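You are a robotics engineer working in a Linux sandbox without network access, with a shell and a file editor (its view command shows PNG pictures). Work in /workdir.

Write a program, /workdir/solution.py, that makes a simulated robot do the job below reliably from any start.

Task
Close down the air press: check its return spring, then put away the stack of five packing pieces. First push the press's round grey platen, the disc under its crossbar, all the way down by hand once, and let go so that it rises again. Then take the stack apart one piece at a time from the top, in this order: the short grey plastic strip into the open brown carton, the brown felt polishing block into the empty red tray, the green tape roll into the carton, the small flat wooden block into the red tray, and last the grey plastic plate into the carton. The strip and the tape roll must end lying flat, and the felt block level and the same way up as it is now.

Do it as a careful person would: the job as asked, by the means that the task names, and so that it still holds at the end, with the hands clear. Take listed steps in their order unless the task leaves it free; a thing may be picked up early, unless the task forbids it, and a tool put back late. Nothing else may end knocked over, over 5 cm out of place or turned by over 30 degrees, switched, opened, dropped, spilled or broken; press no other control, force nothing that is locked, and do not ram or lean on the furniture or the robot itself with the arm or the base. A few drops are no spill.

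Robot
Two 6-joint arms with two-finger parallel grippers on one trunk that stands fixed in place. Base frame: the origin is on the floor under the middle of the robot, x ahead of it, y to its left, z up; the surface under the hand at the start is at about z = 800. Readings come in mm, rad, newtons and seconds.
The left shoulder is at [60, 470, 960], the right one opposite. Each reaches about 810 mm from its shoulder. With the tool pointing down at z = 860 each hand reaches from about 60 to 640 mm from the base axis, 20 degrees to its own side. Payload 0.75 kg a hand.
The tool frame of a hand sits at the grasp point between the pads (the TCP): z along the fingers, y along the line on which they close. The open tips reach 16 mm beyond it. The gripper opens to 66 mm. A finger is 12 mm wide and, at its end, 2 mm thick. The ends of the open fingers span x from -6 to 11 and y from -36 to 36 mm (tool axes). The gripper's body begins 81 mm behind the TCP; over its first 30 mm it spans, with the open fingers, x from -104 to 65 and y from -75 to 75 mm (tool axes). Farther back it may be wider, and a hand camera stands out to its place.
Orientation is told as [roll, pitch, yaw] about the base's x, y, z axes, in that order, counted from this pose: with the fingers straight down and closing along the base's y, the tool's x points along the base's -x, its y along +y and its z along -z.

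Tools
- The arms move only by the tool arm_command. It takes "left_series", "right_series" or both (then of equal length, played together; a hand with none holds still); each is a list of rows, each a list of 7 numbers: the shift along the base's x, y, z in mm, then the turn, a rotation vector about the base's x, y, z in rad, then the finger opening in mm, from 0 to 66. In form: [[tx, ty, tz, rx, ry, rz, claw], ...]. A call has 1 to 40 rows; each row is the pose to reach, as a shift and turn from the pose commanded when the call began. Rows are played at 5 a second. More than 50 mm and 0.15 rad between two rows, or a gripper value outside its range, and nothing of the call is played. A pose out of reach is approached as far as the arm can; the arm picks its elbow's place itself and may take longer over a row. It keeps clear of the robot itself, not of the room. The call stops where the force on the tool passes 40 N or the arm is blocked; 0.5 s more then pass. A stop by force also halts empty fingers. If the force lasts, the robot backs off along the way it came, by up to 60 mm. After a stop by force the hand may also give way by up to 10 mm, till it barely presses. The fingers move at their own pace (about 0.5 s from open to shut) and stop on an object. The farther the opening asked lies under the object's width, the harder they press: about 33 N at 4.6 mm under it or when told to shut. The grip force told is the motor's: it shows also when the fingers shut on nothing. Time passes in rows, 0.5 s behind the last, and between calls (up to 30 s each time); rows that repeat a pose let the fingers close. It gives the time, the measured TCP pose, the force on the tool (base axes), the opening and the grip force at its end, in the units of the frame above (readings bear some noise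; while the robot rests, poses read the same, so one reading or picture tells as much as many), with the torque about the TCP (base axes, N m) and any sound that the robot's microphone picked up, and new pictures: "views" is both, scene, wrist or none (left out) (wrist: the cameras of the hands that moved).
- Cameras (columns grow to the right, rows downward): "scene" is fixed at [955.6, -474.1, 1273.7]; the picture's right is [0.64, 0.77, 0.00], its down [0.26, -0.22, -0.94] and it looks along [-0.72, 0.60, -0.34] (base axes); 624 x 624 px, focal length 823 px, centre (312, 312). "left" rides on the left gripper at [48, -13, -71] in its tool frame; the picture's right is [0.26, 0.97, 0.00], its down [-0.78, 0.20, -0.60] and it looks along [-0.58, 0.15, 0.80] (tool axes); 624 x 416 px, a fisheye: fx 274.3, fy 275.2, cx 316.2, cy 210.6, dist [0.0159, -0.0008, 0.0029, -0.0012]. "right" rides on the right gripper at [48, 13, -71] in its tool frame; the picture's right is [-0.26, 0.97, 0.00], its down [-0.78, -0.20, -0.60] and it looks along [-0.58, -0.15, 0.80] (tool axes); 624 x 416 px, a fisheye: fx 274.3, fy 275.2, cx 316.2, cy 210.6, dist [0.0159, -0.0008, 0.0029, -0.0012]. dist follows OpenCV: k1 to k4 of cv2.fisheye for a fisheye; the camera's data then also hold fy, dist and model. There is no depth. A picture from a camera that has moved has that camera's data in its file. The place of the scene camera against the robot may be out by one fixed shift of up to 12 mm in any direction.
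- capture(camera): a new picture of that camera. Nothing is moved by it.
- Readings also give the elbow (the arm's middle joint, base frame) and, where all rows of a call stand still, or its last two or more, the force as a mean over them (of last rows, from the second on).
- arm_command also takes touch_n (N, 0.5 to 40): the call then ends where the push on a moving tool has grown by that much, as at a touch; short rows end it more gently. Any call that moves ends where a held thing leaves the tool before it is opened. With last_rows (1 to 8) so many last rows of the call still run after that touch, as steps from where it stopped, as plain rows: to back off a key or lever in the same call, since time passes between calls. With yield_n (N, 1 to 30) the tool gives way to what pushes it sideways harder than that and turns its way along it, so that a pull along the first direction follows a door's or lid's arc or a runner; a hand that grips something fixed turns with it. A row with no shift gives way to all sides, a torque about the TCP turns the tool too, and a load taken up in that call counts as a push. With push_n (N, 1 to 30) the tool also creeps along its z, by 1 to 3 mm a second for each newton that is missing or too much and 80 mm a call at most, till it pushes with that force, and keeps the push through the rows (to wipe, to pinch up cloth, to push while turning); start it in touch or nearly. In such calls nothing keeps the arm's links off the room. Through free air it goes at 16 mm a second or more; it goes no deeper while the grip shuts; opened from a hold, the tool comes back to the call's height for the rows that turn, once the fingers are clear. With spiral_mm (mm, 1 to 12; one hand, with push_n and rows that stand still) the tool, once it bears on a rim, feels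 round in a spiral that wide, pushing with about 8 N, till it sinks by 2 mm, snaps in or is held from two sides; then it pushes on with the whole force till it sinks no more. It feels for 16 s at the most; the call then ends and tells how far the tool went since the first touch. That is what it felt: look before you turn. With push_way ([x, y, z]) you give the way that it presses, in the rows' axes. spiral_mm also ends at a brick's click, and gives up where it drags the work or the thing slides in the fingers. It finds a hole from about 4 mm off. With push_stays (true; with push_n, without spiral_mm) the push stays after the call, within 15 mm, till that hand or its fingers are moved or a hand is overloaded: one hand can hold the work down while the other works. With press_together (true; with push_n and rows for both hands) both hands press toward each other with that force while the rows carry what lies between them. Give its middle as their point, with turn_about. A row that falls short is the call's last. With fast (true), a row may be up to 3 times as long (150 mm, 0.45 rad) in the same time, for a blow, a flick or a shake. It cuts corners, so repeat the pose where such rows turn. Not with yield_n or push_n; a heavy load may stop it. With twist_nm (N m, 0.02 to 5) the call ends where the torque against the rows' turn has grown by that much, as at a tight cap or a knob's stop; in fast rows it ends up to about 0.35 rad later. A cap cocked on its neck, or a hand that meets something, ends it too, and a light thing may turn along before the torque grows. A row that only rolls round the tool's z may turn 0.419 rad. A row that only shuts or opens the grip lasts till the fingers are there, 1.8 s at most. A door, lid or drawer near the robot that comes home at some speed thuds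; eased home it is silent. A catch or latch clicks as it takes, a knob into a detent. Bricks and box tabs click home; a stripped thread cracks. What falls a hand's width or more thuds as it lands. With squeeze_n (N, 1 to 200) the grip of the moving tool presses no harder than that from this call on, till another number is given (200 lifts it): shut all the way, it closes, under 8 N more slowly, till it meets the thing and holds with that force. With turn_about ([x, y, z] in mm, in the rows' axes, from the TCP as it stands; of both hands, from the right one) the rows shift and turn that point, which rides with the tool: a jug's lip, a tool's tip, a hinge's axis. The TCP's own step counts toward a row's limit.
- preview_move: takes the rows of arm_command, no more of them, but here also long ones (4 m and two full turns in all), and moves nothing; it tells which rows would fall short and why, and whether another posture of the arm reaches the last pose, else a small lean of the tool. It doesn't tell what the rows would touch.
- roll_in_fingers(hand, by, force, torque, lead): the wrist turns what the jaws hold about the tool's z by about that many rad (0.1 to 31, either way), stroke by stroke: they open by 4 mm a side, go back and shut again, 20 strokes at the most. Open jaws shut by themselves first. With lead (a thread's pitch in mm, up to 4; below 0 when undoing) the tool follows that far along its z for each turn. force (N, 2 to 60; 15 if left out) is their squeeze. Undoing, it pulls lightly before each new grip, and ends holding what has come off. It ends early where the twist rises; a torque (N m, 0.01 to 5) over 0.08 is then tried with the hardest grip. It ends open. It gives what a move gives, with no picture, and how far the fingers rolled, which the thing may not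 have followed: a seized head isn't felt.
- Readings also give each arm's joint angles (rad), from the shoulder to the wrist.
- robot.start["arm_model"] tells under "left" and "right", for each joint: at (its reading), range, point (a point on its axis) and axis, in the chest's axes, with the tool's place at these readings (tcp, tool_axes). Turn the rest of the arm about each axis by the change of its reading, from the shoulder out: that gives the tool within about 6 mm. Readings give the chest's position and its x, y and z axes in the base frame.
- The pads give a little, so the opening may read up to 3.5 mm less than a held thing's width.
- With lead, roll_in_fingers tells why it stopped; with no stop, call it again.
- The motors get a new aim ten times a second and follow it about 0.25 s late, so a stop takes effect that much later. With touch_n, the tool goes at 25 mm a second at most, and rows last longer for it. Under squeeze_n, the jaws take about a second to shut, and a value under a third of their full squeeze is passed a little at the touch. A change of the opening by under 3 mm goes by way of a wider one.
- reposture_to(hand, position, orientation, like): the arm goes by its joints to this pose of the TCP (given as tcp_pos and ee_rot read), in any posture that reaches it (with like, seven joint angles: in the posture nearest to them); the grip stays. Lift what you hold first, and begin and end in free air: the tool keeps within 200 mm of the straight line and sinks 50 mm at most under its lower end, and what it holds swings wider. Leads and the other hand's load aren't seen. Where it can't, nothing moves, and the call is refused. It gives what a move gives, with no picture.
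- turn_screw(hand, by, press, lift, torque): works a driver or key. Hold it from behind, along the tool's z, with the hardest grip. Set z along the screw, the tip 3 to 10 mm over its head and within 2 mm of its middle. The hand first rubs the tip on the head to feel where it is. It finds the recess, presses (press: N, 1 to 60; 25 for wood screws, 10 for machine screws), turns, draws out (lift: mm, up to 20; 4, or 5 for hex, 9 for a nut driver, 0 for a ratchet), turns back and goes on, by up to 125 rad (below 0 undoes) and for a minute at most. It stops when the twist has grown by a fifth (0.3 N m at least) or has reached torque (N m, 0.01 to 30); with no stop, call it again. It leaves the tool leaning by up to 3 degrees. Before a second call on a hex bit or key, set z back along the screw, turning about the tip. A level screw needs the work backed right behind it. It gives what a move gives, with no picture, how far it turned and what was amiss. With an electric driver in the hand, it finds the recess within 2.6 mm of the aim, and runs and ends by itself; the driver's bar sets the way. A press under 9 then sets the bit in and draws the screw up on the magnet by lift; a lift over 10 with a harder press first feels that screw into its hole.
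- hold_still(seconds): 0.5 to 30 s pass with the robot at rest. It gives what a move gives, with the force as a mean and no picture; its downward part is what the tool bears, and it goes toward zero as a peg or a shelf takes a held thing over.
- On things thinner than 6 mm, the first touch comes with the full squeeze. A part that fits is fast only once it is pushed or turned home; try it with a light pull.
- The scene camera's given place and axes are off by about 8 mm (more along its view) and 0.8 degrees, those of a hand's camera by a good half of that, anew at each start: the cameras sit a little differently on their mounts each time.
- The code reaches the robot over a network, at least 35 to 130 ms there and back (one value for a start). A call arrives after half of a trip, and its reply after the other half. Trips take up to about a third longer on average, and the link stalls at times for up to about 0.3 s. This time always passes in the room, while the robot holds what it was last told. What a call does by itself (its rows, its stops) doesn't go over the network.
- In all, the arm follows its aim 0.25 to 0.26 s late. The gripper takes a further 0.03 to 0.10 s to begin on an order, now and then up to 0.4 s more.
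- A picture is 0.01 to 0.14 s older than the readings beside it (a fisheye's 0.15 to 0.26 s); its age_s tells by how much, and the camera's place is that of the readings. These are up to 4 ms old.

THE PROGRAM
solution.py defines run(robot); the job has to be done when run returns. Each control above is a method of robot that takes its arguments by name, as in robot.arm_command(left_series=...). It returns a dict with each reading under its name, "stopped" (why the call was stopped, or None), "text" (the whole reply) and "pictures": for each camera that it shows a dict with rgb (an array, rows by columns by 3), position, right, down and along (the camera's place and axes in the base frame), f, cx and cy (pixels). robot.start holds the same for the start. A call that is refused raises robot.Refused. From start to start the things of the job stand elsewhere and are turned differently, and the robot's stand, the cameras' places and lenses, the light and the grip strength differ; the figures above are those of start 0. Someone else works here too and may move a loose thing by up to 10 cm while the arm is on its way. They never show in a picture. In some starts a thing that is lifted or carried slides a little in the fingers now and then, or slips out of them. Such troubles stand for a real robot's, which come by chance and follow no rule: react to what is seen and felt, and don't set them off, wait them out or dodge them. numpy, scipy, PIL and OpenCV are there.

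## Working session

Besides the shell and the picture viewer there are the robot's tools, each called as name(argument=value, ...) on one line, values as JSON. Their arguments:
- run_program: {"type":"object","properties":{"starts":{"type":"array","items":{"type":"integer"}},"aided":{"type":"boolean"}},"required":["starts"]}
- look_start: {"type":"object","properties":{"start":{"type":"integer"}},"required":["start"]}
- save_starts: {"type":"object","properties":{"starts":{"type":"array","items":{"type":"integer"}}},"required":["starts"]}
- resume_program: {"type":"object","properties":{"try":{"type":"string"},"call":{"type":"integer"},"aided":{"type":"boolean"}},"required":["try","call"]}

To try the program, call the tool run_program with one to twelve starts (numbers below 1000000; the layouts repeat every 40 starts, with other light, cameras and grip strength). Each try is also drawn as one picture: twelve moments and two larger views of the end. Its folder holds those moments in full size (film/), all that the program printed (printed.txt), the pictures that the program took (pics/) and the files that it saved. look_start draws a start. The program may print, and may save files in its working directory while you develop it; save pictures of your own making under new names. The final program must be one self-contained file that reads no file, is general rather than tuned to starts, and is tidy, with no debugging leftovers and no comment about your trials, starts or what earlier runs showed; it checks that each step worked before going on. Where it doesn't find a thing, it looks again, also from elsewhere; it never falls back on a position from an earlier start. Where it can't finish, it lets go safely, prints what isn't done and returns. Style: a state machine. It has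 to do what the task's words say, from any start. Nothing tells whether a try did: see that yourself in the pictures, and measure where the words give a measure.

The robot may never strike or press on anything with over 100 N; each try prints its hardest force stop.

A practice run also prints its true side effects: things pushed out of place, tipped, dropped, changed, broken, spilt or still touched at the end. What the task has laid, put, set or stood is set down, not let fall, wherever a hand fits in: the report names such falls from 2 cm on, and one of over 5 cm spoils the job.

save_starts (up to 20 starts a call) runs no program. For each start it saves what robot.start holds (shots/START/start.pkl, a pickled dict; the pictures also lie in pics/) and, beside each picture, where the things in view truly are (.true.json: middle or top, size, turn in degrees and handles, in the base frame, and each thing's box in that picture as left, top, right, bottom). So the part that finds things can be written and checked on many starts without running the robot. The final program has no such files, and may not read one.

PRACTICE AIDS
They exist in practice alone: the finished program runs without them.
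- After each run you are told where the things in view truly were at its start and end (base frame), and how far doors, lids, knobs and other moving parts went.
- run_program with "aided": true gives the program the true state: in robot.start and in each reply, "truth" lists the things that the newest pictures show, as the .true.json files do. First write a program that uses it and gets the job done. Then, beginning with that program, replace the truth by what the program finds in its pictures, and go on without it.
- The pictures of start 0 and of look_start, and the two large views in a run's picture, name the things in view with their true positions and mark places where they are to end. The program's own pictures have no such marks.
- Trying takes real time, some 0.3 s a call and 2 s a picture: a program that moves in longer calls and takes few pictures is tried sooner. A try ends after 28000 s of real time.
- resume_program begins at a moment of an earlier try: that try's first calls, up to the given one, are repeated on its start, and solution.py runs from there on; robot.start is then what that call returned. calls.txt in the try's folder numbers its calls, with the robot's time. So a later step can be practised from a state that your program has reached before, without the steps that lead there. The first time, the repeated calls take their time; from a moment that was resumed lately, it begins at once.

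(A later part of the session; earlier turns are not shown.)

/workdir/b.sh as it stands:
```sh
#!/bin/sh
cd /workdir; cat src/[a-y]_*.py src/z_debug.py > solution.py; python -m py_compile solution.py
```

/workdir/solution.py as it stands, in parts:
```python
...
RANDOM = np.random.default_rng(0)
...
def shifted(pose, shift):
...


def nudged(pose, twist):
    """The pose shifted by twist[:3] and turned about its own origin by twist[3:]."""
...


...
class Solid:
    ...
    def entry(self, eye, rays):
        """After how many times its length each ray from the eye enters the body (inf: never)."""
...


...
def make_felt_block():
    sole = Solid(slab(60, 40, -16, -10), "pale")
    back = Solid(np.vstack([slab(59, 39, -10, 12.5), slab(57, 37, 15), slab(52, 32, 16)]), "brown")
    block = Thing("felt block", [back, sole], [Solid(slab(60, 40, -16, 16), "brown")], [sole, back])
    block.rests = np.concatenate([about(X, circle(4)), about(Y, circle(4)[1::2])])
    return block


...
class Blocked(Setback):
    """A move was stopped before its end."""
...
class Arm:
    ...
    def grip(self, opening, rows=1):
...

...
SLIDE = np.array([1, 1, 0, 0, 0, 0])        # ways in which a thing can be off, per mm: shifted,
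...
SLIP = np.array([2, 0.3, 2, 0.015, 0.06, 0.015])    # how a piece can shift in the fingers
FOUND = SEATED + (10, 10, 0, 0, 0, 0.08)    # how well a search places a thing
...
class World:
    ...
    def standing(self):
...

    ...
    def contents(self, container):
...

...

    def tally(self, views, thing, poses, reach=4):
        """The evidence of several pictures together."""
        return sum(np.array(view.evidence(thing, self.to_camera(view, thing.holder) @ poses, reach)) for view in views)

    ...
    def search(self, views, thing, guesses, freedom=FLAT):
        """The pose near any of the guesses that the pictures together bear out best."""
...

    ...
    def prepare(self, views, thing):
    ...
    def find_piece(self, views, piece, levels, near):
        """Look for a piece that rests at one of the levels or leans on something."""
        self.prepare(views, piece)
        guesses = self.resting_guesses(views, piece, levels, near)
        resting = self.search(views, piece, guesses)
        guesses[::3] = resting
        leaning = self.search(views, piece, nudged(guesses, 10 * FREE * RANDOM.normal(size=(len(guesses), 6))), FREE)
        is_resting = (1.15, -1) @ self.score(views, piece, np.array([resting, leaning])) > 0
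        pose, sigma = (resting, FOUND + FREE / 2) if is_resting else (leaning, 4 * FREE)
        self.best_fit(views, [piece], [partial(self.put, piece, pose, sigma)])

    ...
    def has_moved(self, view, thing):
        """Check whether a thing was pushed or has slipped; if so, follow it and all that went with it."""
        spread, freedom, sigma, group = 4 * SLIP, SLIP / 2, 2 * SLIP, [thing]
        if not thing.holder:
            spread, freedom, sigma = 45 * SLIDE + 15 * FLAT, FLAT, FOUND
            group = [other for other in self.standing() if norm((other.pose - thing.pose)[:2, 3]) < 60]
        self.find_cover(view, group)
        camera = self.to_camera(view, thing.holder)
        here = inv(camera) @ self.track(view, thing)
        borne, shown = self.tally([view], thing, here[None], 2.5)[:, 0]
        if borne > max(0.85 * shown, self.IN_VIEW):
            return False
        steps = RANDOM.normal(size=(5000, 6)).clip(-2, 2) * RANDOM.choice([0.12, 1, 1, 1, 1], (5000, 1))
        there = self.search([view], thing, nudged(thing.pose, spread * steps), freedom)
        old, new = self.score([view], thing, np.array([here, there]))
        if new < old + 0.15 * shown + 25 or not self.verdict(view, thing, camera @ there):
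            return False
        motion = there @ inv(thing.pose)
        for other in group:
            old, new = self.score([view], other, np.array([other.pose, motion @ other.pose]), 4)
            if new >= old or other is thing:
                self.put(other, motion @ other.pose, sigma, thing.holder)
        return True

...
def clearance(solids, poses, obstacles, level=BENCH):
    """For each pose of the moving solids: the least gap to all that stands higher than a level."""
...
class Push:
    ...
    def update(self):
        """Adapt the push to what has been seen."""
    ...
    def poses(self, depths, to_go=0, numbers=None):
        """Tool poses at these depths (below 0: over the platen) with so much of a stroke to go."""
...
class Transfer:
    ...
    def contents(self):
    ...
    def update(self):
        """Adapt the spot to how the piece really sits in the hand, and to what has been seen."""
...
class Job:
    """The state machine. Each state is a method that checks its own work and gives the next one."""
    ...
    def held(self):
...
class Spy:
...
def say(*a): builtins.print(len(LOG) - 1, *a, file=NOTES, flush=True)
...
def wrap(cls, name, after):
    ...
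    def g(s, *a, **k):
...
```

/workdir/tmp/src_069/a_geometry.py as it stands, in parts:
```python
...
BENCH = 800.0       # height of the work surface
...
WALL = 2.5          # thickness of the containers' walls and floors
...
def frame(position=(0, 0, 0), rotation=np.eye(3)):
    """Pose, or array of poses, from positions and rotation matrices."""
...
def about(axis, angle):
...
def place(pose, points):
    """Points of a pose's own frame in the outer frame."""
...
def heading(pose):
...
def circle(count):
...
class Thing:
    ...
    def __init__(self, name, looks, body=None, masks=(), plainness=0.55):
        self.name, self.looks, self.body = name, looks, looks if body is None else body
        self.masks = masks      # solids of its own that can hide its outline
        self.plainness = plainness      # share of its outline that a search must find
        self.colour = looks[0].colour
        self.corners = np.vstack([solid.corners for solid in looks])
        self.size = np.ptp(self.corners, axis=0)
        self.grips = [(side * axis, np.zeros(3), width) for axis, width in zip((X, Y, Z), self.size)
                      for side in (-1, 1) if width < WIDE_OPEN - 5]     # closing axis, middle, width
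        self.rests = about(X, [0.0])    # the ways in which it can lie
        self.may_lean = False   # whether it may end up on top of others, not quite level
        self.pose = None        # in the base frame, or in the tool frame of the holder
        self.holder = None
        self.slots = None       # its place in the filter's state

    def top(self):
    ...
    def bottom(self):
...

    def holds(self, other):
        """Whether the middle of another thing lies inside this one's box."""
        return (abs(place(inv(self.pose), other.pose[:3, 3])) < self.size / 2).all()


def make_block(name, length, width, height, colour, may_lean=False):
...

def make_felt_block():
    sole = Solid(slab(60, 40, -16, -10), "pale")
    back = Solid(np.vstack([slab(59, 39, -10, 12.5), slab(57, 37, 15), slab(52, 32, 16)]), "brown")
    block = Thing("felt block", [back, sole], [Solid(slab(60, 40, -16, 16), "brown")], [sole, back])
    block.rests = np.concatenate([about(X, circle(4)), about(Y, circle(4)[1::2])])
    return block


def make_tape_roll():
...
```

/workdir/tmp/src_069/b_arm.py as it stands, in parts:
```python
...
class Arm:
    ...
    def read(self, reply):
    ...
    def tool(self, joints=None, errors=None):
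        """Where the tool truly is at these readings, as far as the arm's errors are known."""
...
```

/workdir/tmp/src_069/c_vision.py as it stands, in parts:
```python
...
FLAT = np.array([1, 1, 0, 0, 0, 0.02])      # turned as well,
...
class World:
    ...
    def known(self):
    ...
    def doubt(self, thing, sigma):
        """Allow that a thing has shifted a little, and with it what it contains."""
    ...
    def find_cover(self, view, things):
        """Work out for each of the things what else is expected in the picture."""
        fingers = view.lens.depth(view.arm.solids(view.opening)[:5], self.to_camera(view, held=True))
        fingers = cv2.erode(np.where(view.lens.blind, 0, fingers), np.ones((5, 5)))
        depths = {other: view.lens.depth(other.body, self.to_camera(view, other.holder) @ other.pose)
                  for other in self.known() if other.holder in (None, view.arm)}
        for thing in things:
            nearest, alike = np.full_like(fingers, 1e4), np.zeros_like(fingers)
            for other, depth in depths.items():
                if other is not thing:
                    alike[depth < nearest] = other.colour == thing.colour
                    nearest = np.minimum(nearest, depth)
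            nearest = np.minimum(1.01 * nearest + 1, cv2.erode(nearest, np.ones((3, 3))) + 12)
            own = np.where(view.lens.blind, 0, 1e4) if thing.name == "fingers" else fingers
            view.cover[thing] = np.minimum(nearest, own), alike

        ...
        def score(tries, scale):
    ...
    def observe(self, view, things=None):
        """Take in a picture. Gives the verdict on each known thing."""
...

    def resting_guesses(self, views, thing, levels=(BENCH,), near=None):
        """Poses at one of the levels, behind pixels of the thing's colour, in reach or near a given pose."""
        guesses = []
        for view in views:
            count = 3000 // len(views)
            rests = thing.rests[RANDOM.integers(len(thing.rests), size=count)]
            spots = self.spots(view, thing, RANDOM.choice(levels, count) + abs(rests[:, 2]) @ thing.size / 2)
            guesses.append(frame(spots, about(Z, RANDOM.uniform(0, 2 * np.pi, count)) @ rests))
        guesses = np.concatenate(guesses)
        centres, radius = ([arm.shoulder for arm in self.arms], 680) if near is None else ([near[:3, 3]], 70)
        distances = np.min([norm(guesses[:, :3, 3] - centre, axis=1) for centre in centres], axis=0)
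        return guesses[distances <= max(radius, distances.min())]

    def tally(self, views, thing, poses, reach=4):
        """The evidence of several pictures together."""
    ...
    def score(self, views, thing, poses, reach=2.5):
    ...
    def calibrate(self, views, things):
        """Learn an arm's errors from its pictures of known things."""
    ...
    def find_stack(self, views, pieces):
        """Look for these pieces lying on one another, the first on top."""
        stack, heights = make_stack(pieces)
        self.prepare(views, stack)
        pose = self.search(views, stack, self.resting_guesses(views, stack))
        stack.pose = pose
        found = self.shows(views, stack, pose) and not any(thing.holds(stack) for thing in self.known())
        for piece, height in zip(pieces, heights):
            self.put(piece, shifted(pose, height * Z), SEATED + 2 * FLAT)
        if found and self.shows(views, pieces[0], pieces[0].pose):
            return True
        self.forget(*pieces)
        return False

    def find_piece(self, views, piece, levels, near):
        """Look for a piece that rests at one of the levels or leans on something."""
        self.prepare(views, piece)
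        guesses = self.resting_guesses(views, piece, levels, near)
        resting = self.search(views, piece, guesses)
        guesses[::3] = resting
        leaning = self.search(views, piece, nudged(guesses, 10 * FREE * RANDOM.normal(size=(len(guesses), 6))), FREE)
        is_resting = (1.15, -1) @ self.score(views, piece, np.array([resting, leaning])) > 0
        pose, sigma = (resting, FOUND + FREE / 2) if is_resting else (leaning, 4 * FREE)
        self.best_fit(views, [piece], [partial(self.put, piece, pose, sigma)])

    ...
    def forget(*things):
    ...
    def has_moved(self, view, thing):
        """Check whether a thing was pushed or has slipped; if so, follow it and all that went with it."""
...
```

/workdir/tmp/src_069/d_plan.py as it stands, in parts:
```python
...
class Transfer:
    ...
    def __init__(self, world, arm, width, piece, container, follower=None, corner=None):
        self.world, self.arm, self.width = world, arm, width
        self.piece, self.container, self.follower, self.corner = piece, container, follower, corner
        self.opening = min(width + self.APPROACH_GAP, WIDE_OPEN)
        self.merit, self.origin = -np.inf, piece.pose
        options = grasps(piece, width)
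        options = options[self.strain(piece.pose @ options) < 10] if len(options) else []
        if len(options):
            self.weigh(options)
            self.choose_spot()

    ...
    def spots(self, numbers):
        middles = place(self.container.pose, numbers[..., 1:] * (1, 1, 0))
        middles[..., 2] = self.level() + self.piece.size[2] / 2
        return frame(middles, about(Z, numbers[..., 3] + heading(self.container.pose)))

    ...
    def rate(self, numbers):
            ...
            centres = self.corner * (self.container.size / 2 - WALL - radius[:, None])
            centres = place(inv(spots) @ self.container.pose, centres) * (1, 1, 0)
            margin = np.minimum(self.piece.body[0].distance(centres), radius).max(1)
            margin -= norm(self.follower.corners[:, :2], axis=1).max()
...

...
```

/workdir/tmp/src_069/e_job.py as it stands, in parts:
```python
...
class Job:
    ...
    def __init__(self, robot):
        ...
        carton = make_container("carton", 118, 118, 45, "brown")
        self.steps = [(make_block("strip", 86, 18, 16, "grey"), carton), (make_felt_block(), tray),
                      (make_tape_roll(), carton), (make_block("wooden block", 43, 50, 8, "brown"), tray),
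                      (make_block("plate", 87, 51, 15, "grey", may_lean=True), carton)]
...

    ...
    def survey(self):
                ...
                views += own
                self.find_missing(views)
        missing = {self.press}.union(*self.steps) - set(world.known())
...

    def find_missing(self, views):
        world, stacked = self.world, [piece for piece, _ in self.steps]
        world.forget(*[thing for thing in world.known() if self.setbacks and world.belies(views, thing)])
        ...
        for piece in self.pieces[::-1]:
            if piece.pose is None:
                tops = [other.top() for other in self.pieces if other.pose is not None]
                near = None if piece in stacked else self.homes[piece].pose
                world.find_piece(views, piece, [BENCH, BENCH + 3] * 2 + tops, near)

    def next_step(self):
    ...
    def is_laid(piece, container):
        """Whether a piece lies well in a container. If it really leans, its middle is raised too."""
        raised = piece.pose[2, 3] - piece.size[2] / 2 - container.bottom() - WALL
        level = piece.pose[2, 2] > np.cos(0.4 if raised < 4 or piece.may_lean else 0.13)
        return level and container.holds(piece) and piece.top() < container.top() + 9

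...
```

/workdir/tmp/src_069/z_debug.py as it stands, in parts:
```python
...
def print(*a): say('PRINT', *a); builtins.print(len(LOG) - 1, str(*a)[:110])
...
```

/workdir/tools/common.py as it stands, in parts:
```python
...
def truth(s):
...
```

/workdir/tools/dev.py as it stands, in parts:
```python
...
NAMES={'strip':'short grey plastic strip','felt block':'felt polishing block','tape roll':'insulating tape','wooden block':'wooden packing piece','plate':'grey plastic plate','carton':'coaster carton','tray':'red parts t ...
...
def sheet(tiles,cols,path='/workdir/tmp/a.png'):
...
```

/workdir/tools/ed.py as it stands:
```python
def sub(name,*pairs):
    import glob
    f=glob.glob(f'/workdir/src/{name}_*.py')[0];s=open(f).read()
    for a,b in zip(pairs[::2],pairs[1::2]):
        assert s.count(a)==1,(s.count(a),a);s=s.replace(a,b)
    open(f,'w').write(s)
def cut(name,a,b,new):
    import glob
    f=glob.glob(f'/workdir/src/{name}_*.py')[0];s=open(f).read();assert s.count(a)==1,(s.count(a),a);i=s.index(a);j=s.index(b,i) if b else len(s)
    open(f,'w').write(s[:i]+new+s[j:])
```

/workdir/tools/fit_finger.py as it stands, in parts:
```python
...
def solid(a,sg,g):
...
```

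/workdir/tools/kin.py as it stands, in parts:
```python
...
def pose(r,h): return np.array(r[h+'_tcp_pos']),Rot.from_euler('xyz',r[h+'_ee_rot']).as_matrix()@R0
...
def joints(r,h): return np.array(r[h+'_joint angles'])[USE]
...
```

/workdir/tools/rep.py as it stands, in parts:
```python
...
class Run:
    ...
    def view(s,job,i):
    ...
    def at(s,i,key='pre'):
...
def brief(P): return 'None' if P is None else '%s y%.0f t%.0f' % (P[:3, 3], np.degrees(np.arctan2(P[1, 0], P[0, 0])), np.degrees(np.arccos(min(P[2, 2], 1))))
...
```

```bash
cd /workdir && cat tools/dev.py; python - <<'E'
import sys
sys.argv=['x']
exec(open('tools/rep.py').read().split("if __name__")[0])
for r in ('070_start320','070_start321'):
    R=Run(r);print(R.pics)
E
python tools/rep.py 070_start320 43 47 52p 68p; cp tmp/a.png tmp/b.png; python tools/rep.py 070_start321 43 45 47 49
```

```text
import sys,glob,pickle,time,types; sys.path.insert(0,'/workdir/tools')
from common import truth,start
exec(compile(''.join(open(f).read() for f in sorted(glob.glob('/workdir/src/[a-y]_*.py'))),'sol','exec'))
np.set_printoptions(precision=1,suppress=True,linewidth=200)
NAMES={'strip':'short grey plastic strip','felt block':'felt polishing block','tape roll':'insulating tape','wooden block':'wooden packing piece','plate':'grey plastic plate','carton':'coaster carton','tray':'red parts tray','press':'press platen'}
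def truepose(t):
    if 'yaw' not in t: return frame(t['centre'][:2]+[800])
    return frame(t['centre'][:2]+[np.mean(t['foot_top_z'])],about(Z,np.radians(t['yaw'])))
def overlay(world,view,rgb,things=None,k=2,gamma=.8):
    im=cv2.resize((255*(rgb/255.)**gamma).astype('u1'),None,fx=k,fy=k,interpolation=cv2.INTER_CUBIC)
    for t in things or list(view.cover):
        if t.pose is None: continue
        for so in t.looks:
            for u in (view.outline(t,so,(world.to_camera(view,t.holder)@t.pose)[None])[2]+.5)*k-.5: cv2.circle(im,(int(u[0]*16),int(u[1]*16)),14,(0,255,255),-1,cv2.LINE_AA,4)
    return im
def sheet(tiles,cols,path='/workdir/tmp/a.png'):
    tiles=list(tiles)+[tiles[0]*0]*(-len(tiles)%cols)
    cv2.imwrite(path,np.vstack([np.hstack(tiles[i:i+cols]) for i in range(0,len(tiles),cols)])[...,::-1])
[3, 5, 7, 9, 11, 14, 16, 18, 20, 22, 24, 27, 33, 41, 43, 45, 47, 49, 52, 57, 59, 61, 63, 65, 68, 73, 75, 77, 79, 81, 84, 89, 91, 93, 95, 97, 100, 107, 109, 111, 113, 115, 118]
[3, 5, 7, 9, 11, 14, 16, 18, 20, 22, 24, 26, 35, 43, 45, 47, 49, 51, 56, 58, 60, 62, 64, 69, 71, 73, 75, 77, 79, 83, 85, 87, 89, 91, 95, 97, 99, 101, 103]
```

View /workdir/tmp/b.png

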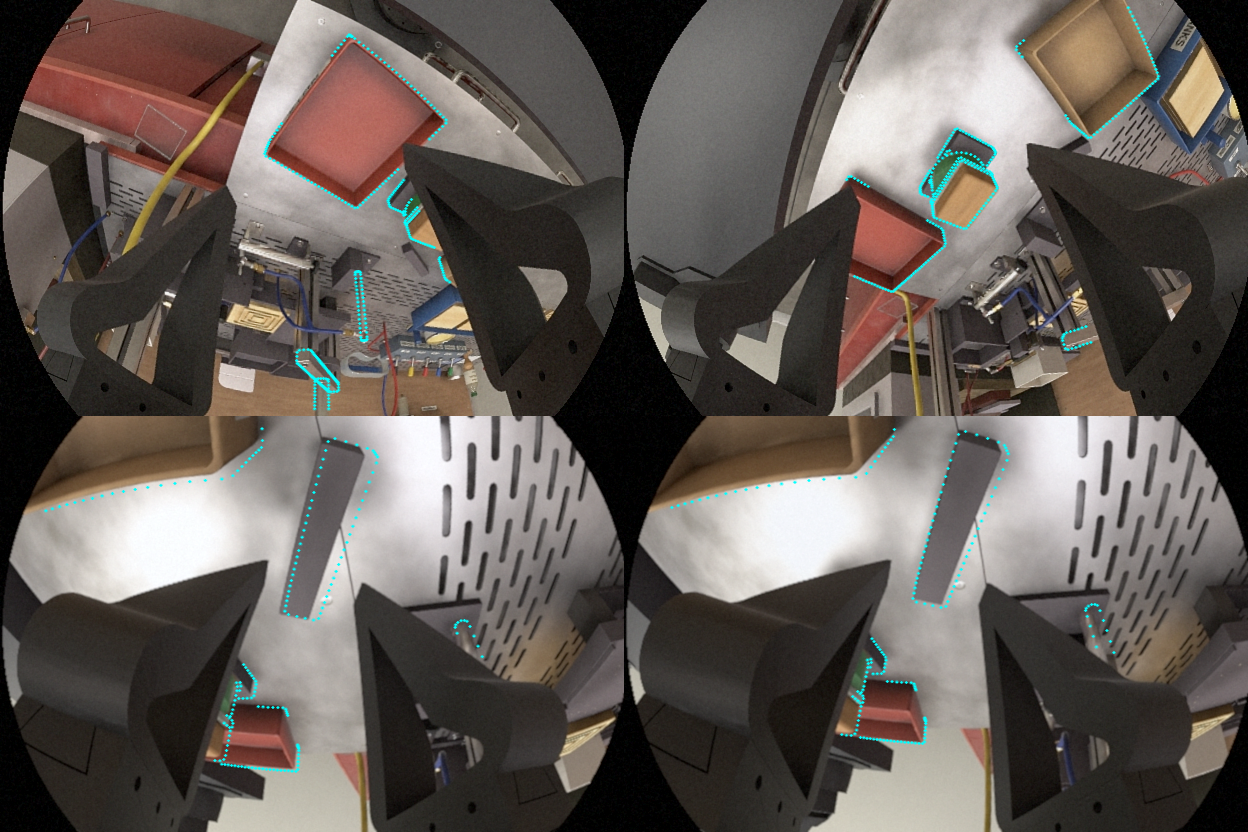

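View /workdir/tmp/a.png

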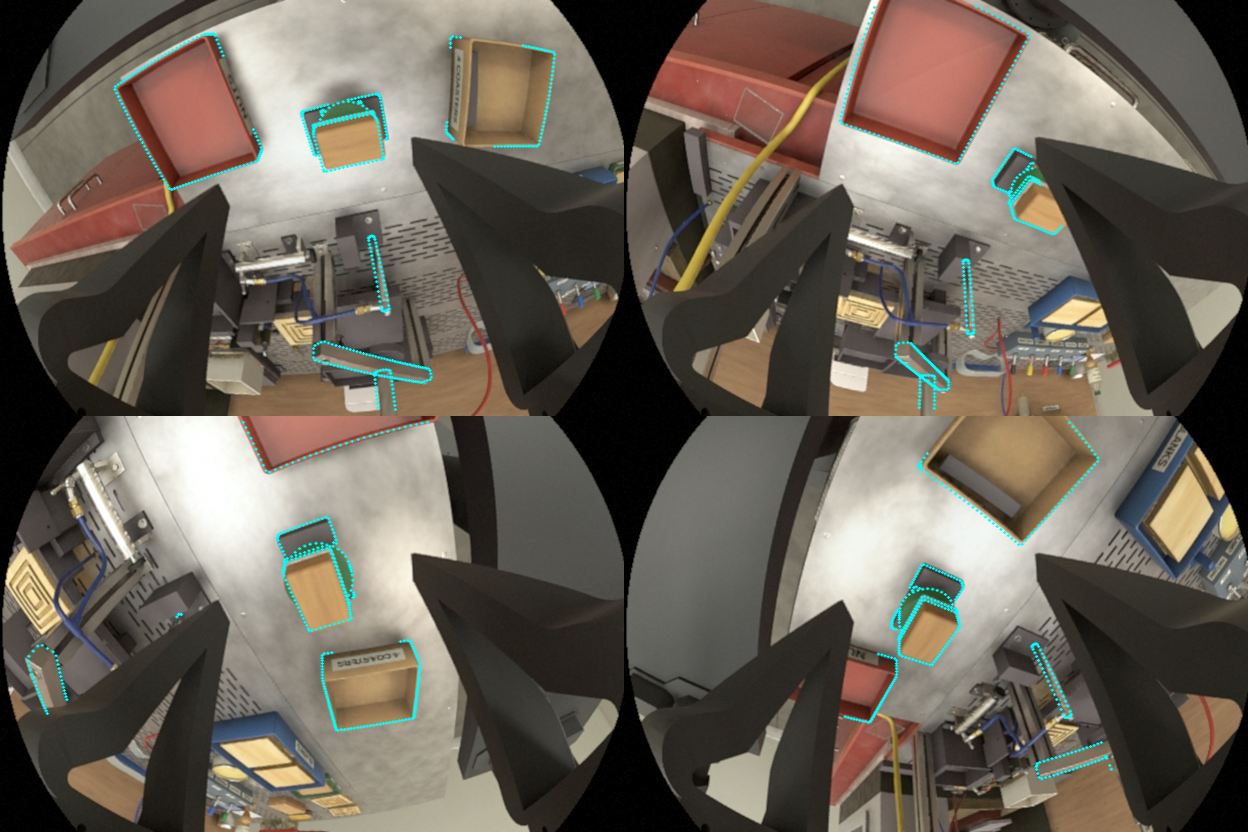

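```bash
cd /workdir && cat > tmp/g1.py <<'E'
import sys
exec(open('tools/rep.py').read().split("if __name")[0])
T=[]
for r,i in (('070_start320',68),('070_start321',49)):
    R=Run(r);job,w,v=R.at(i,'pre');print(v.lens.cast*100)
    T+=[v.rgb,np.dstack([v.colours['grey']*255]*3).astype('u1')]
    if i==68:
        for p in ((330,80),(320,120),(310,160),(345,50),(250,100),(380,100)):
            c=v.rgb[p[1]-3:p[1]+4,p[0]-3:p[0]+4].reshape(-1,3).mean(0);ch=np.log(c[::2]+8)-np.log(c[1]+8)-v.lens.cast;print(p,c,ch*100,100*(ch[1]+1.2*ch[0]))
sheet(T,2)
E
python tmp/g1.py
```

```text
[ 5.5 -3.8]
(330, 80) [73.9 67.9 68.8] [2.1 5. ] 7.423525064599623
(320, 120) [82.8 77.1 78. ] [0.9 4.8] 5.960792452781281
(310, 160) [92.8 85.5 87.4] [2.  5.8] 8.154253040565589
(345, 50) [67.6 61.7 62.5] [2.6 5. ] 8.094763171469843
(250, 100) [214.6 209.4 205.6] [-3.2  2. ] -1.8145692529534858
(380, 100) [200.8 194.6 193. ] [-2.5  2.9] -0.09530291991264733
[ 4.2 -9.1]
```

View /workdir/tmp/a.png

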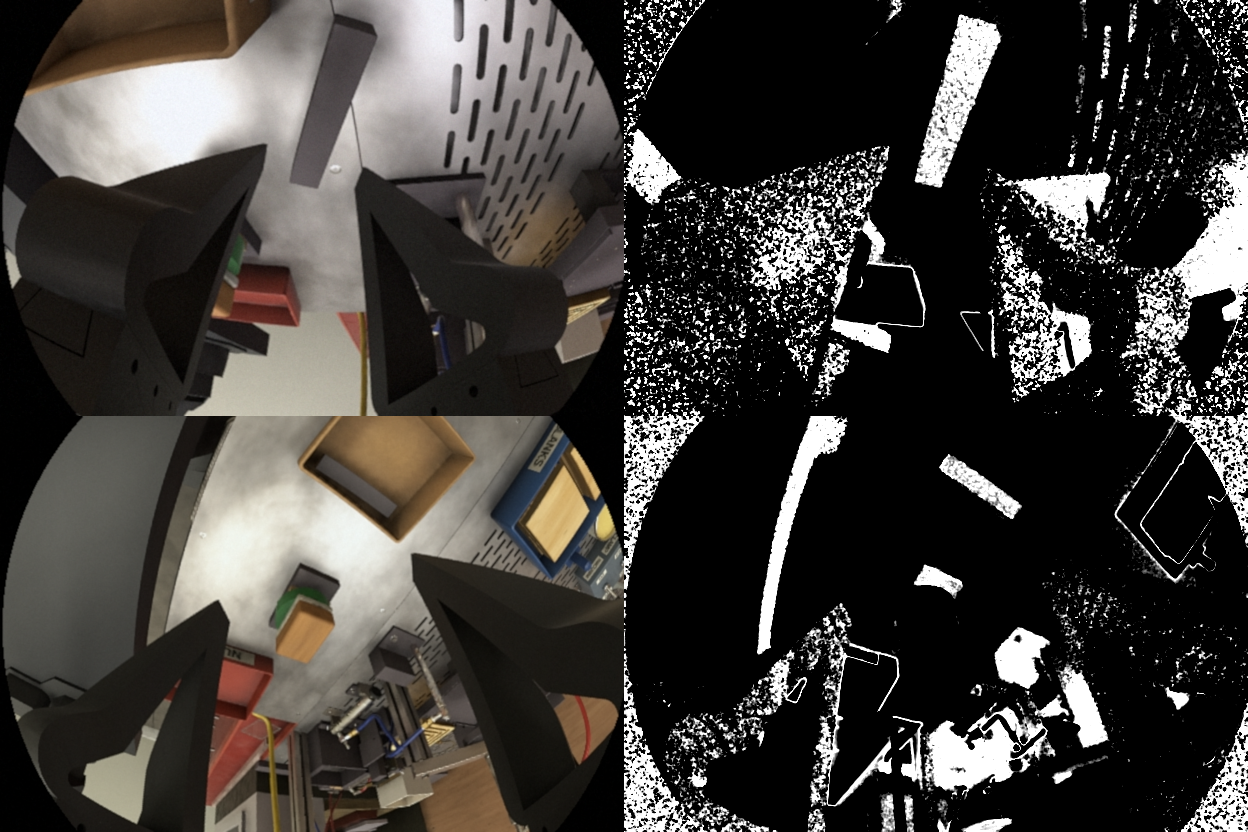

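```bash
cd /workdir && grep -h -o -E "STOP .{0,70}" runs/*/notes.txt | sed -E 's/[0-9]+/N/g' | sort | uniq -c | sort -rn | head; grep -E "not in the hand|left the|slipped|leaves" runs/*/notes.txt | cut -c1-170 | head -20; grep -c "" runs/*/notes.txt | wc -l; grep MOVED runs/0[5-7]*/notes.txt | cut -c1-120 | tail -30
```

```text
   1800 STOP stopped in row N (right hand): F at N N  N
    203 STOP stopped in row N (left hand): F at N N  N
     52 STOP stopped in row N (right hand): the force on the tool passed its limit 
     51 STOP stopped in row N (right hand): F at N N (t N
     50 STOP reach N
     16 STOP stopped in row N (right hand): the force on the tool changed by as muc
     12 STOP stopped in row N (right hand): the arm was blocked (forearm on someth
     11 STOP None []
     10 STOP stopped in row N (right hand): the arm was blocked (hand on something 
     10 STOP stopped in row N (right hand): F at N N ( N
runs/070_start328/notes.txt:147 STOP stopped in row 22 (right hand): the held thing left the tool; the commanded pose is now the measured one 22
runs/070_start328/notes.txt:147 PRINT Setback in 'carry': stopped in row 22 (right hand): the held thing left the tool; the commanded pose is now the measured one
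172
runs/053_start186/notes.txt:53 MOVED strip [ 1.5  2.2 18.1] y-179 t148
runs/064_start245/notes.txt:183 MOVED plate [ 4.9  0.3 25.3] y0 t162
runs/064_start259/notes.txt:119 MOVED carton [500.8  -3.9 822.4] y145 t0
runs/064_start259/notes.txt:140 MOVED carton [504.3   2.  822.4] y146 t0
runs/064_start259/notes.txt:152 MOVED carton [503.6   3.6 822.4] y146 t0
runs/066_start293/notes.txt:57 MOVED strip [ 7.7 -0.8 10.1] y179 t155
runs/066_start294/notes.txt:104 MOVED carton [428.1  72.7 822.5] y158 t0
runs/066_start294/notes.txt:119 MOVED wooden block [447.9  22.8 819. ] y160 t0
```

```bash
cd /workdir && ls runs/069_start302 2>/dev/null | head; ls -d runs/069*; cat tools/common.py; cat runs/066_start294/notes.txt | grep -v " d[-0-9]" | sed -n '/PLAN tape/,$p' | cut -c1-150 | head -30
```

```text
calls.txt
film
film.png
log.pkl
notes.txt
pics
printed.txt
snap.pkl
solution.py
runs/069_start291
runs/069_start294
runs/069_start301
runs/069_start302
runs/069_start303
runs/069_start304
runs/069_start305
runs/069_start306
runs/069_start307
runs/069_start309
runs/069_start322
runs/069_start323
import json,pickle,glob,os,numpy as np
def truth(s):
    T={}
    for c in ('scene','left','right'):
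        for t in json.load(open(f'/workdir/shots/{s}/pics/000_{c}.true.json'))['things']:
            T.setdefault(t['name'],t)
    return T
def start(s): return pickle.load(open(f'/workdir/shots/{s}/start.pkl','rb'))
def project(p,X):
    X=np.atleast_2d(np.asarray(X,float))-np.asarray(p['position'])
    x,y,z=X@np.asarray(p['right']),X@np.asarray(p['down']),X@np.asarray(p['along'])
    if p.get('model')=='fisheye':
        r=np.hypot(x,y);th=np.arctan2(r,z);k=p['dist']
        td=th*(1+k[0]*th**2+k[1]*th**4+k[2]*th**6+k[3]*th**8)
        return np.c_[p['cx']+p['f']*td*x/r,p['cy']+p['fy']*td*y/r]
    return np.c_[p['cx']+p['f']*x/z,p['cy']+p['f']*y/z]
80 PLAN tape roll left w12 m-0.9 [ 384.  -139.3  848.4] y-75 t43
82  look re:163/200 fe:58/119 ta:435/452 wo!25/85 pl:163/188 pr:492/528
86  look re:144/160 fe:52/78 ta:432/456 wo:59/75 pl:227/256 pr:421/489
89  grasp w15.5 miss [ 0.6  0.5 -0.9]
92  look re:124/150 fe!25/67 ta:305/341 wo:257/261 pl:273/290 pr:496/578 [-0.3 -2.6  0.1  0.3 -0.3 -0.2]
94  look ca:405/406 st:274/286 ta:315/340 pr:297/320 [-0.3 -2.5  0.2  0.4 -0.4 -0.1]
100  look ca:296/329 ta:89/105 pr:162/196 [-0.5 -2.5  0.4  0.3 -0.4 -0.1]
104 MOVED carton [428.1  72.7 822.5] y158 t0
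104  look ca:586/596 st:80/96 ta:290/380 wo:62/62 pr:276/298
104 PRINT Setback in 'inspect': the tape roll does not seem to lie well in the carton
117 locate red tray 5 True [ 388.9 -303.6  816. ] y66 t0 [742. 857.]
117 locate red tray 5 True [ 388.9 -303.6  816. ] y66 t0 [742. 857.]
117 locate red tray 5 True [ 388.9 -303.5  816. ] y66 t0 [738. 855.]
117 locate carton 5 False [ 403.6 -334.8  822.5] y156 t0 [ 19. 502.]
117 locate carton 5 True [434.3  67.9 822.5] y-111 t0 [859. 914.]
117 locate carton 5 True [433.9  67.5 822.5] y-21 t0 [857. 914.]
117 locate carton 5 True [434.   67.4 822.5] y-21 t0 [863. 914.]
117 locate carton 5 True [434.4  67.7 822.5] y-21 t0 [860. 913.]
117 locate stack 5 True [434.1  63.2 821. ] y149 t0 [431. 676.]
117 locate tape roll 5 True [434.1  63.2 832.5] y149 t0 [393. 430.]
117 locate strip 5 True [425.  -98.2 811. ] y180 t0 [447. 800.]
117 survey red t[ 389.  -303.6  816. ] y66 t0; carto[434.4  67.7 822.5] y-21 t0; strip[425.  -98.2 811. ] y180 t0; press[ 699.  -147.9  800. ] y-1 t0 
117 PLAN wooden block right w43 m1.0 [432.5  60.5 835.3] y59 t26
119 MOVED wooden block [447.9  22.8 819. ] y160 t0
119  look ca:491/492 ta!138/446 wo:137/216 pl!0/111
119 PLAN wooden block right w43 m0.1 [443.7  23.3 834.9] y70 t17
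121  look ca:523/548 ta:159/306 wo:148/230 pl!16/162
123  look ca!73/527 ta!28/269 wo:115/232 pl!2/98
125 PRINT Setback in 'grasp': the fingers did not close on the wooden block
127 survey red t[ 389.  -303.2  816. ] y66 t0; carto[433.9  67.8 822.5] y-21 t0; strip[425.1 -97.8 811. ] y180 t0; press[ 699.2 -147.7  800. ] y-1 t0 
```

```bash
cd /workdir && ls shots | tr '\n' ' '; cat > tmp/g2.py <<'E'
exec(open('tools/dev.py').read())
import os
n=0
for d in sorted(glob.glob('runs/0[4-7]*start*')):
    if not os.path.exists(d+'/notes.txt'): continue
    s=int(d.split('start')[1].split('_')[0]);l=[x for x in open(d+'/notes.txt') if ' survey ' in x]
    if not l or not os.path.exists(f'shots/{s%40}'): continue
    P=[np.array(x.split(),float)[:2] for x in re.findall(r'\[([-\d. ]+)\]',l[0])]
    if len(P)<4: continue
    T=truth(s%40)
    try: Q=np.array([T[NAMES[k]]['centre'][:2] for k in ('tray','carton','strip')])
    except KeyError: continue
    D=np.array(P[:3])-Q;D-=np.median(D,0);n+=1
    if abs(D).max()>9: print(d,D.ravel())
print(n)
E
python tmp/g2.py
```

```text
0 1 10 11 12 13 14 15 16 17 18 19 2 20 21 22 23 24 25 26 27 28 29 3 4 5 6 7 8 9 runs/067_start294 [  0.  -13.7 -15.2   0.   58.7 175.2]
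108
```

```bash
cd /workdir && cat > tmp/e.py <<'E'
from ed import *
sub('a','''        self.rests = about(X, [0.0])    # the ways in which it can lie
''','''        self.rests = self.beds = about(X, [0.0])    # the ways in which it can lie, and may be laid
''','''        self.holder = None
        self.slots''','''        self.holder = None
        self.lost_at = None     # where it was before it went missing
        self.slots''','''    def holds(self, other):''','''    def bed(self):
        """Of the ways in which it may be laid, the one nearest to how it lies; and its height then."""
        bed = self.beds[np.argmax(self.beds[:, 2] @ self.pose[2, :3])]
        return bed, abs(bed[2]) @ self.size

    def holds(self, other):''','''def make_felt_block():''','''def make_strip():
    """Its section is nearly square, so after a fall it can lie flat on any of its long faces."""
    strip = make_block("strip", 86, 18, 16, "grey")
    strip.rests = strip.beds = about(X, circle(4)[:2])
    return strip


def make_felt_block():''')
sub('c','''levels=(BENCH,), near=None):
        """Poses at one of the levels, behind pixels of the thing's colour, in reach or near a given pose."""''','''levels=(BENCH,), region=None):
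        """Poses at one of the levels, behind pixels of the thing's colour, in reach or in a given ball."""''',
'''        centres, radius = ([arm.shoulder for arm in self.arms], 680) if near is None else ([near[:3, 3]], 70)
        distances = np.min([norm(guesses[:, :3, 3] - centre, axis=1) for centre in centres], axis=0)
        return guesses[distances <= max(radius, distances.min())]''','''        regions = [region] if region else [(arm.shoulder, 680) for arm in self.arms]
        outside = np.min([norm(guesses[:, :3, 3] - centre, axis=1) - radius for centre, radius in regions], axis=0)
        return guesses[outside <= max(outside.min(), 0)]''',
'''piece, levels, near):''','''piece, levels, region):''','''piece, levels, near)
''','''piece, levels, region)
''',
'''        is_resting = (1.15, -1) @ self.score(views, piece, np.array([resting, leaning])) > 0
''','''        is_resting = (1.15, -1) @ self.score(views, piece, np.array([resting, leaning])) > 0
        is_resting |= place(leaning, piece.corners)[:, 2].min() < BENCH - 8
''',
'''        for thing in things:
            thing.pose = thing.holder = None''','''        for thing in things:
            if thing.pose is not None:
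                thing.lost_at = (thing.holder.tool() if thing.holder else thing.pose)[:3, 3]
            thing.pose = thing.holder = None''',
'''        self.forget(*pieces)
        return False''','''        for piece in pieces:
            piece.pose = None
        return False''')
sub('d','''        self.merit, self.origin = -np.inf, piece.pose
''','''        self.merit, self.origin, (self.bed, self.height) = -np.inf, piece.pose, piece.bed()
''','''self.level() + self.piece.size[2] / 2
        return frame(middles, about(Z, numbers[..., 3] + heading(self.container.pose)))''','''self.level() + self.height / 2
        return frame(middles, about(Z, numbers[..., 3] + heading(self.container.pose)) @ self.bed)''',
'''centres) * (1, 1, 0)
''','''centres) * (1 - abs(self.bed[2]))
''')
sub('e','''make_block("strip", 86, 18, 16, "grey"), carton), (make_felt_block(), tray),
                      (make_tape_roll(), carton), (make_block("wooden block", 43, 50, 8, "brown"), tray),''','''make_strip(), carton), (make_felt_block(), tray), (make_tape_roll(), carton),
                      (make_block("wooden block", 43, 50, 8, "brown"), tray),''',
'''                self.find_missing(views)''','''                self.find_missing(views, anywhere=arm is self.arms[-1])''',
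'''    def find_missing(self, views):
''','''    def find_missing(self, views, anywhere):
        """Search the pictures; for a single piece, first where it is likely to be."""
''',
'''            if piece.pose is None:
                tops = [other.top() for other in self.pieces if other.pose is not None]
                near = None if piece in stacked else self.homes[piece].pose
                world.find_piece(views, piece, [BENCH, BENCH + 3] * 2 + tops, near)
''','''            levels = [BENCH, BENCH + 3] * 2 + [other.top() for other in self.pieces if other.pose is not None]
            if piece in stacked:
                regions = [(piece.lost_at, 170)] * (piece.lost_at is not None) + [None] * anywhere
            else:
                regions = [(thing.pose[:3, 3], 70) for thing in world.known() if thing is self.homes[piece]]
            for region in regions:
                if piece.pose is None:
                    world.find_piece(views, piece, levels, region)
''',
'''        raised = piece.pose[2, 3] - piece.size[2] / 2 - container.bottom() - WALL
        level = piece.pose[2, 2] > np.cos''','''        bed, height = piece.bed()
        raised = piece.pose[2, 3] - height / 2 - container.bottom() - WALL
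        level = piece.pose[2, :3] @ bed[2] > np.cos''')
E
PYTHONPATH=tools python tmp/e.py && cat > tmp/g3.py <<'E'
import sys
exec(open('tools/rep.py').read().split("if __name")[0])
for r,ii,lost in (('070_start320',[41,43,45,47,49],(400,91,907)),('070_start321',[43,45,47,49,51],(340,72,907))):
  R=Run(r)
  for k in range(3):
    job,w,v=R.at(ii[0],'pre');job.setbacks=1;views=[R.view(job,i) for i in ii];p=job.pieces[0];p.lost_at=np.array(lost)
    w.calibrate(views,job.containers);job.find_missing(views,False);print(r,brief(p.pose),p.pose is not None and w.tally(views,p,p.pose[None]).ravel())
    if p.pose is not None and r[-1]=='0':
        v=R.view(job,52);w.doubt(p,3*FLAT);print(w.has_moved(v,p),w.observe(v)[p],brief(p.pose),w.tally([v],p,p.pose[None],2.5).ravel())
E
time python tmp/g3.py
```

```text
070_start320 [478.9  44.6 807.9] y-117 t1 [361.8 418.4]
False False [478.7  44.5 807.9] y-117 t1 [143.8 448.4]
070_start320 [478.2  44.1 808.9] y63 t90 [367.7 420.1]
False True [477.   43.6 808.6] y63 t89 [379.7 436.6]
070_start320 [478.1  44.  808.9] y63 t90 [367.9 420.3]
False True [476.5  43.4 808.5] y63 t89 [373.3 436.9]
070_start321 [337.1  73.6 807.9] y-4 t0 [264.3 294.1]
070_start321 [336.4  73.3 810.7] y-4 t0 [271.8 300.2]
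070_start321 [336.4  73.4 810.7] y-4 t0 [270.1 296.8]
real	0m40.214s
user	1m13.404s
sys	0m0.402s
```

```bash
cd /workdir && cat > tmp/e.py <<'E'
from ed import *
sub('a','about(X, circle(4)[:2])','about(X, circle(4))')
sub('c','''        spread, freedom, sigma, group = 4 * SLIP, SLIP / 2, 2 * SLIP, [thing]
        if not thing.holder:
            spread, freedom, sigma = 45 * SLIDE + 15 * FLAT, FLAT, FOUND
''','''        steps = RANDOM.normal(size=(5000, 6)).clip(-2, 2) * RANDOM.choice([0.12, 1, 1, 1, 1], (5000, 1))
        if thing.holder:
            guesses, freedom, sigma, group = nudged(thing.pose, 4 * SLIP * steps), SLIP / 2, 2 * SLIP, [thing]
        else:
            rolled = thing.pose @ frame(rotation=RANDOM.choice(thing.beds, len(steps)))
            guesses, freedom, sigma = nudged(rolled, (45 * SLIDE + 15 * FLAT) * steps), FLAT, FOUND
''','''        steps = RANDOM.normal(size=(5000, 6)).clip(-2, 2) * RANDOM.choice([0.12, 1, 1, 1, 1], (5000, 1))
        there = self.search([view], thing, nudged(thing.pose, spread * steps), freedom)''','''        there = self.search([view], thing, guesses, freedom)''')
E
PYTHONPATH=tools python tmp/e.py && sed -i 's/range(3)/range(4)/' tmp/g3.py && python tmp/g3.py
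cat > tmp/exp25.py <<'E'

DONE=set();RNG=[None];PLANS={}
real_travel=Job.travel
def travel(job,pose,claw=None,arm=None):
    import sys
    h=job.held();caller=sys._getframe(1).f_code.co_name
    if not h or h.name in DONE or PLANS.get(h.name[:2])!='drop': return real_travel(job,pose,claw,arm)
    DONE.add(h.name);a=job.arm
    def follow(path,claw=None,*x):
        del a.follow;k=int(RNG[0].choice([0.02,RNG[0].uniform(),RNG[0].uniform(),0.99])*len(path))+1
        a.follow(path[:k]);w=a.claw;a.grip(a.opening+8);a.grip(w)
        say('DROP',h.name,k,len(path),brief(a.tool()@h.pose));raise Blocked('dropped')
    a.follow=follow;real_travel(job,pose,claw,arm)
Job.travel=travel
def _init(job,r,*a):
    job.pushed=True;RNG[0]=np.random.default_rng(int(abs(job.arms[0].joints.sum()+job.arms[0].force.sum())*1e4))
    PLANS.update(zip(RNG[0].permutation(['st','fe','ta','wo','pl']),['drop','cont','stack','drop']))
wrap(Job,'__init__',_init)
def _next(job,r):
    if not job.steps: return
    p,c=job.steps[0];k=PLANS.get(p.name[:2]);w=job.world
    if p.name in DONE or k not in ('cont','stack'): return
    DONE.add(p.name);g=[c]+w.contents(c) if k=='cont' else [q for q,_ in job.steps]
    others=[t for t in w.standing() if t not in g]
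    for _ in range(300):
        d=about(Z,RNG[0].uniform(0,6.3))@X*RNG[0].uniform(35,100);m=nudged(g[0].pose,np.r_[d,0,0,RNG[0].uniform(-.4,.4)])@inv(g[0].pose);q=(m@g[0].pose)[:3,3]
        if 250<q[0]<470 and abs(q[1])<300 and all(clearance(t.body,m@t.pose,others,BENCH-20)>15 for t in g):
            say('FAKEMOVE',g[0].name,'true',brief(g[0].pose),'by',d);builtins.print(len(LOG)-1,'fake',g[0].name,int(norm(d)))
            for t in g: t.pose=m@t.pose
            return
wrap(Job,'next_step',_next)
E
./b.sh; cat tmp/exp25.py >> solution.py; python -m py_compile solution.py
```

```text
070_start320 [478.9  44.7 807.9] y-117 t1 [362.4 418.8]
True True [476.4  43.2 807.9] y-117 t89 [379.2 436.2]
070_start320 [478.9  44.6 807.9] y-117 t1 [364.4 417.9]
True True [476.3  43.2 807.9] y-117 t91 [377.  434.6]
070_start320 [478.9  44.7 807.9] y63 t179 [365.1 418.8]
True True [476.5  43.3 807.9] y63 t89 [379.1 436.1]
070_start320 [477.1  43.3 810.8] y62 t179 [365.3 424.1]
False False [476.8  43.6 810.8] y62 t179 [ 50.5 445.4]
070_start321 [337.   73.6 807.9] y-4 t180 [268.  294.8]
070_start321 [336.3  73.4 810.7] y-4 t0 [273.3 301.9]
070_start321 [336.4  73.4 810.7] y176 t0 [275.5 302.1]
070_start321 [336.4  73.6 808.9] y-4 t90 [271.3 296.5]
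```

```bash
cd /workdir && cat > tmp/e.py <<'E'
from ed import *
sub('c','''    def tally(self''','''    def seated(self, piece, poses):
        """The poses, raised or lowered till the piece lies on what is under its middle."""
        middles = poses[:, :3, 3]
        drops = [solid.entry(place(inv(thing.pose), middles), -thing.pose[2, :3])
                 for thing in self.standing() for solid in thing.body]
        ground = np.maximum(middles[:, 2] - np.min(drops, axis=0, initial=np.inf), BENCH)
        return shifted(poses, np.outer(ground - place(poses, piece.corners)[..., 2].min(1), Z))

    def tally(self''','''    def find_piece(self, views, piece, levels, region):
        """Look for a piece that rests at one of the levels or leans on something."""
        self.prepare(views, piece)
''','''    def find_piece(self, views, piece, levels, region):
        """Look for a piece that rests near one of the levels or leans on something."""
        self.prepare(views, piece)
''','''resting = self.search(views, piece, guesses)''','''resting = self.search(views, piece, self.seated(piece, guesses))''')
sub('e','[BENCH, BENCH + 3] * 2 +','[BENCH] * 4 +')
E
PYTHONPATH=tools python tmp/e.py && python tmp/g3.py; ./b.sh; cat tmp/exp25.py >> solution.py; python -m py_compile solution.py
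```

```text
070_start320 [478.1  44.  808.9] y-117 t90 [367.9 420.2]
False True [476.6  43.2 808.6] y-117 t91 [371.4 435.2]
070_start320 [478.1  44.  808.9] y-117 t90 [368.2 420.4]
False True [476.6  43.3 808.5] y-117 t91 [371.3 435.2]
070_start320 [478.2  44.1 808.9] y63 t90 [367.7 420.2]
False True [476.4  43.3 808.5] y63 t89 [373.2 436.9]
070_start320 [478.1  44.  808.9] y63 t90 [367.9 420.2]
False True [476.7  43.2 808.6] y63 t89 [373.6 436.7]
070_start321 [336.5  73.4 810.2] y-4 t0 [268.3 296.3]
070_start321 [336.5  73.4 810.2] y176 t0 [266.9 296.5]
070_start321 [335.9  73.3 811.4] y-4 t90 [271.9 297.3]
070_start321 [336.5  73.4 810.2] y-4 t0 [268.7 299.6]
```

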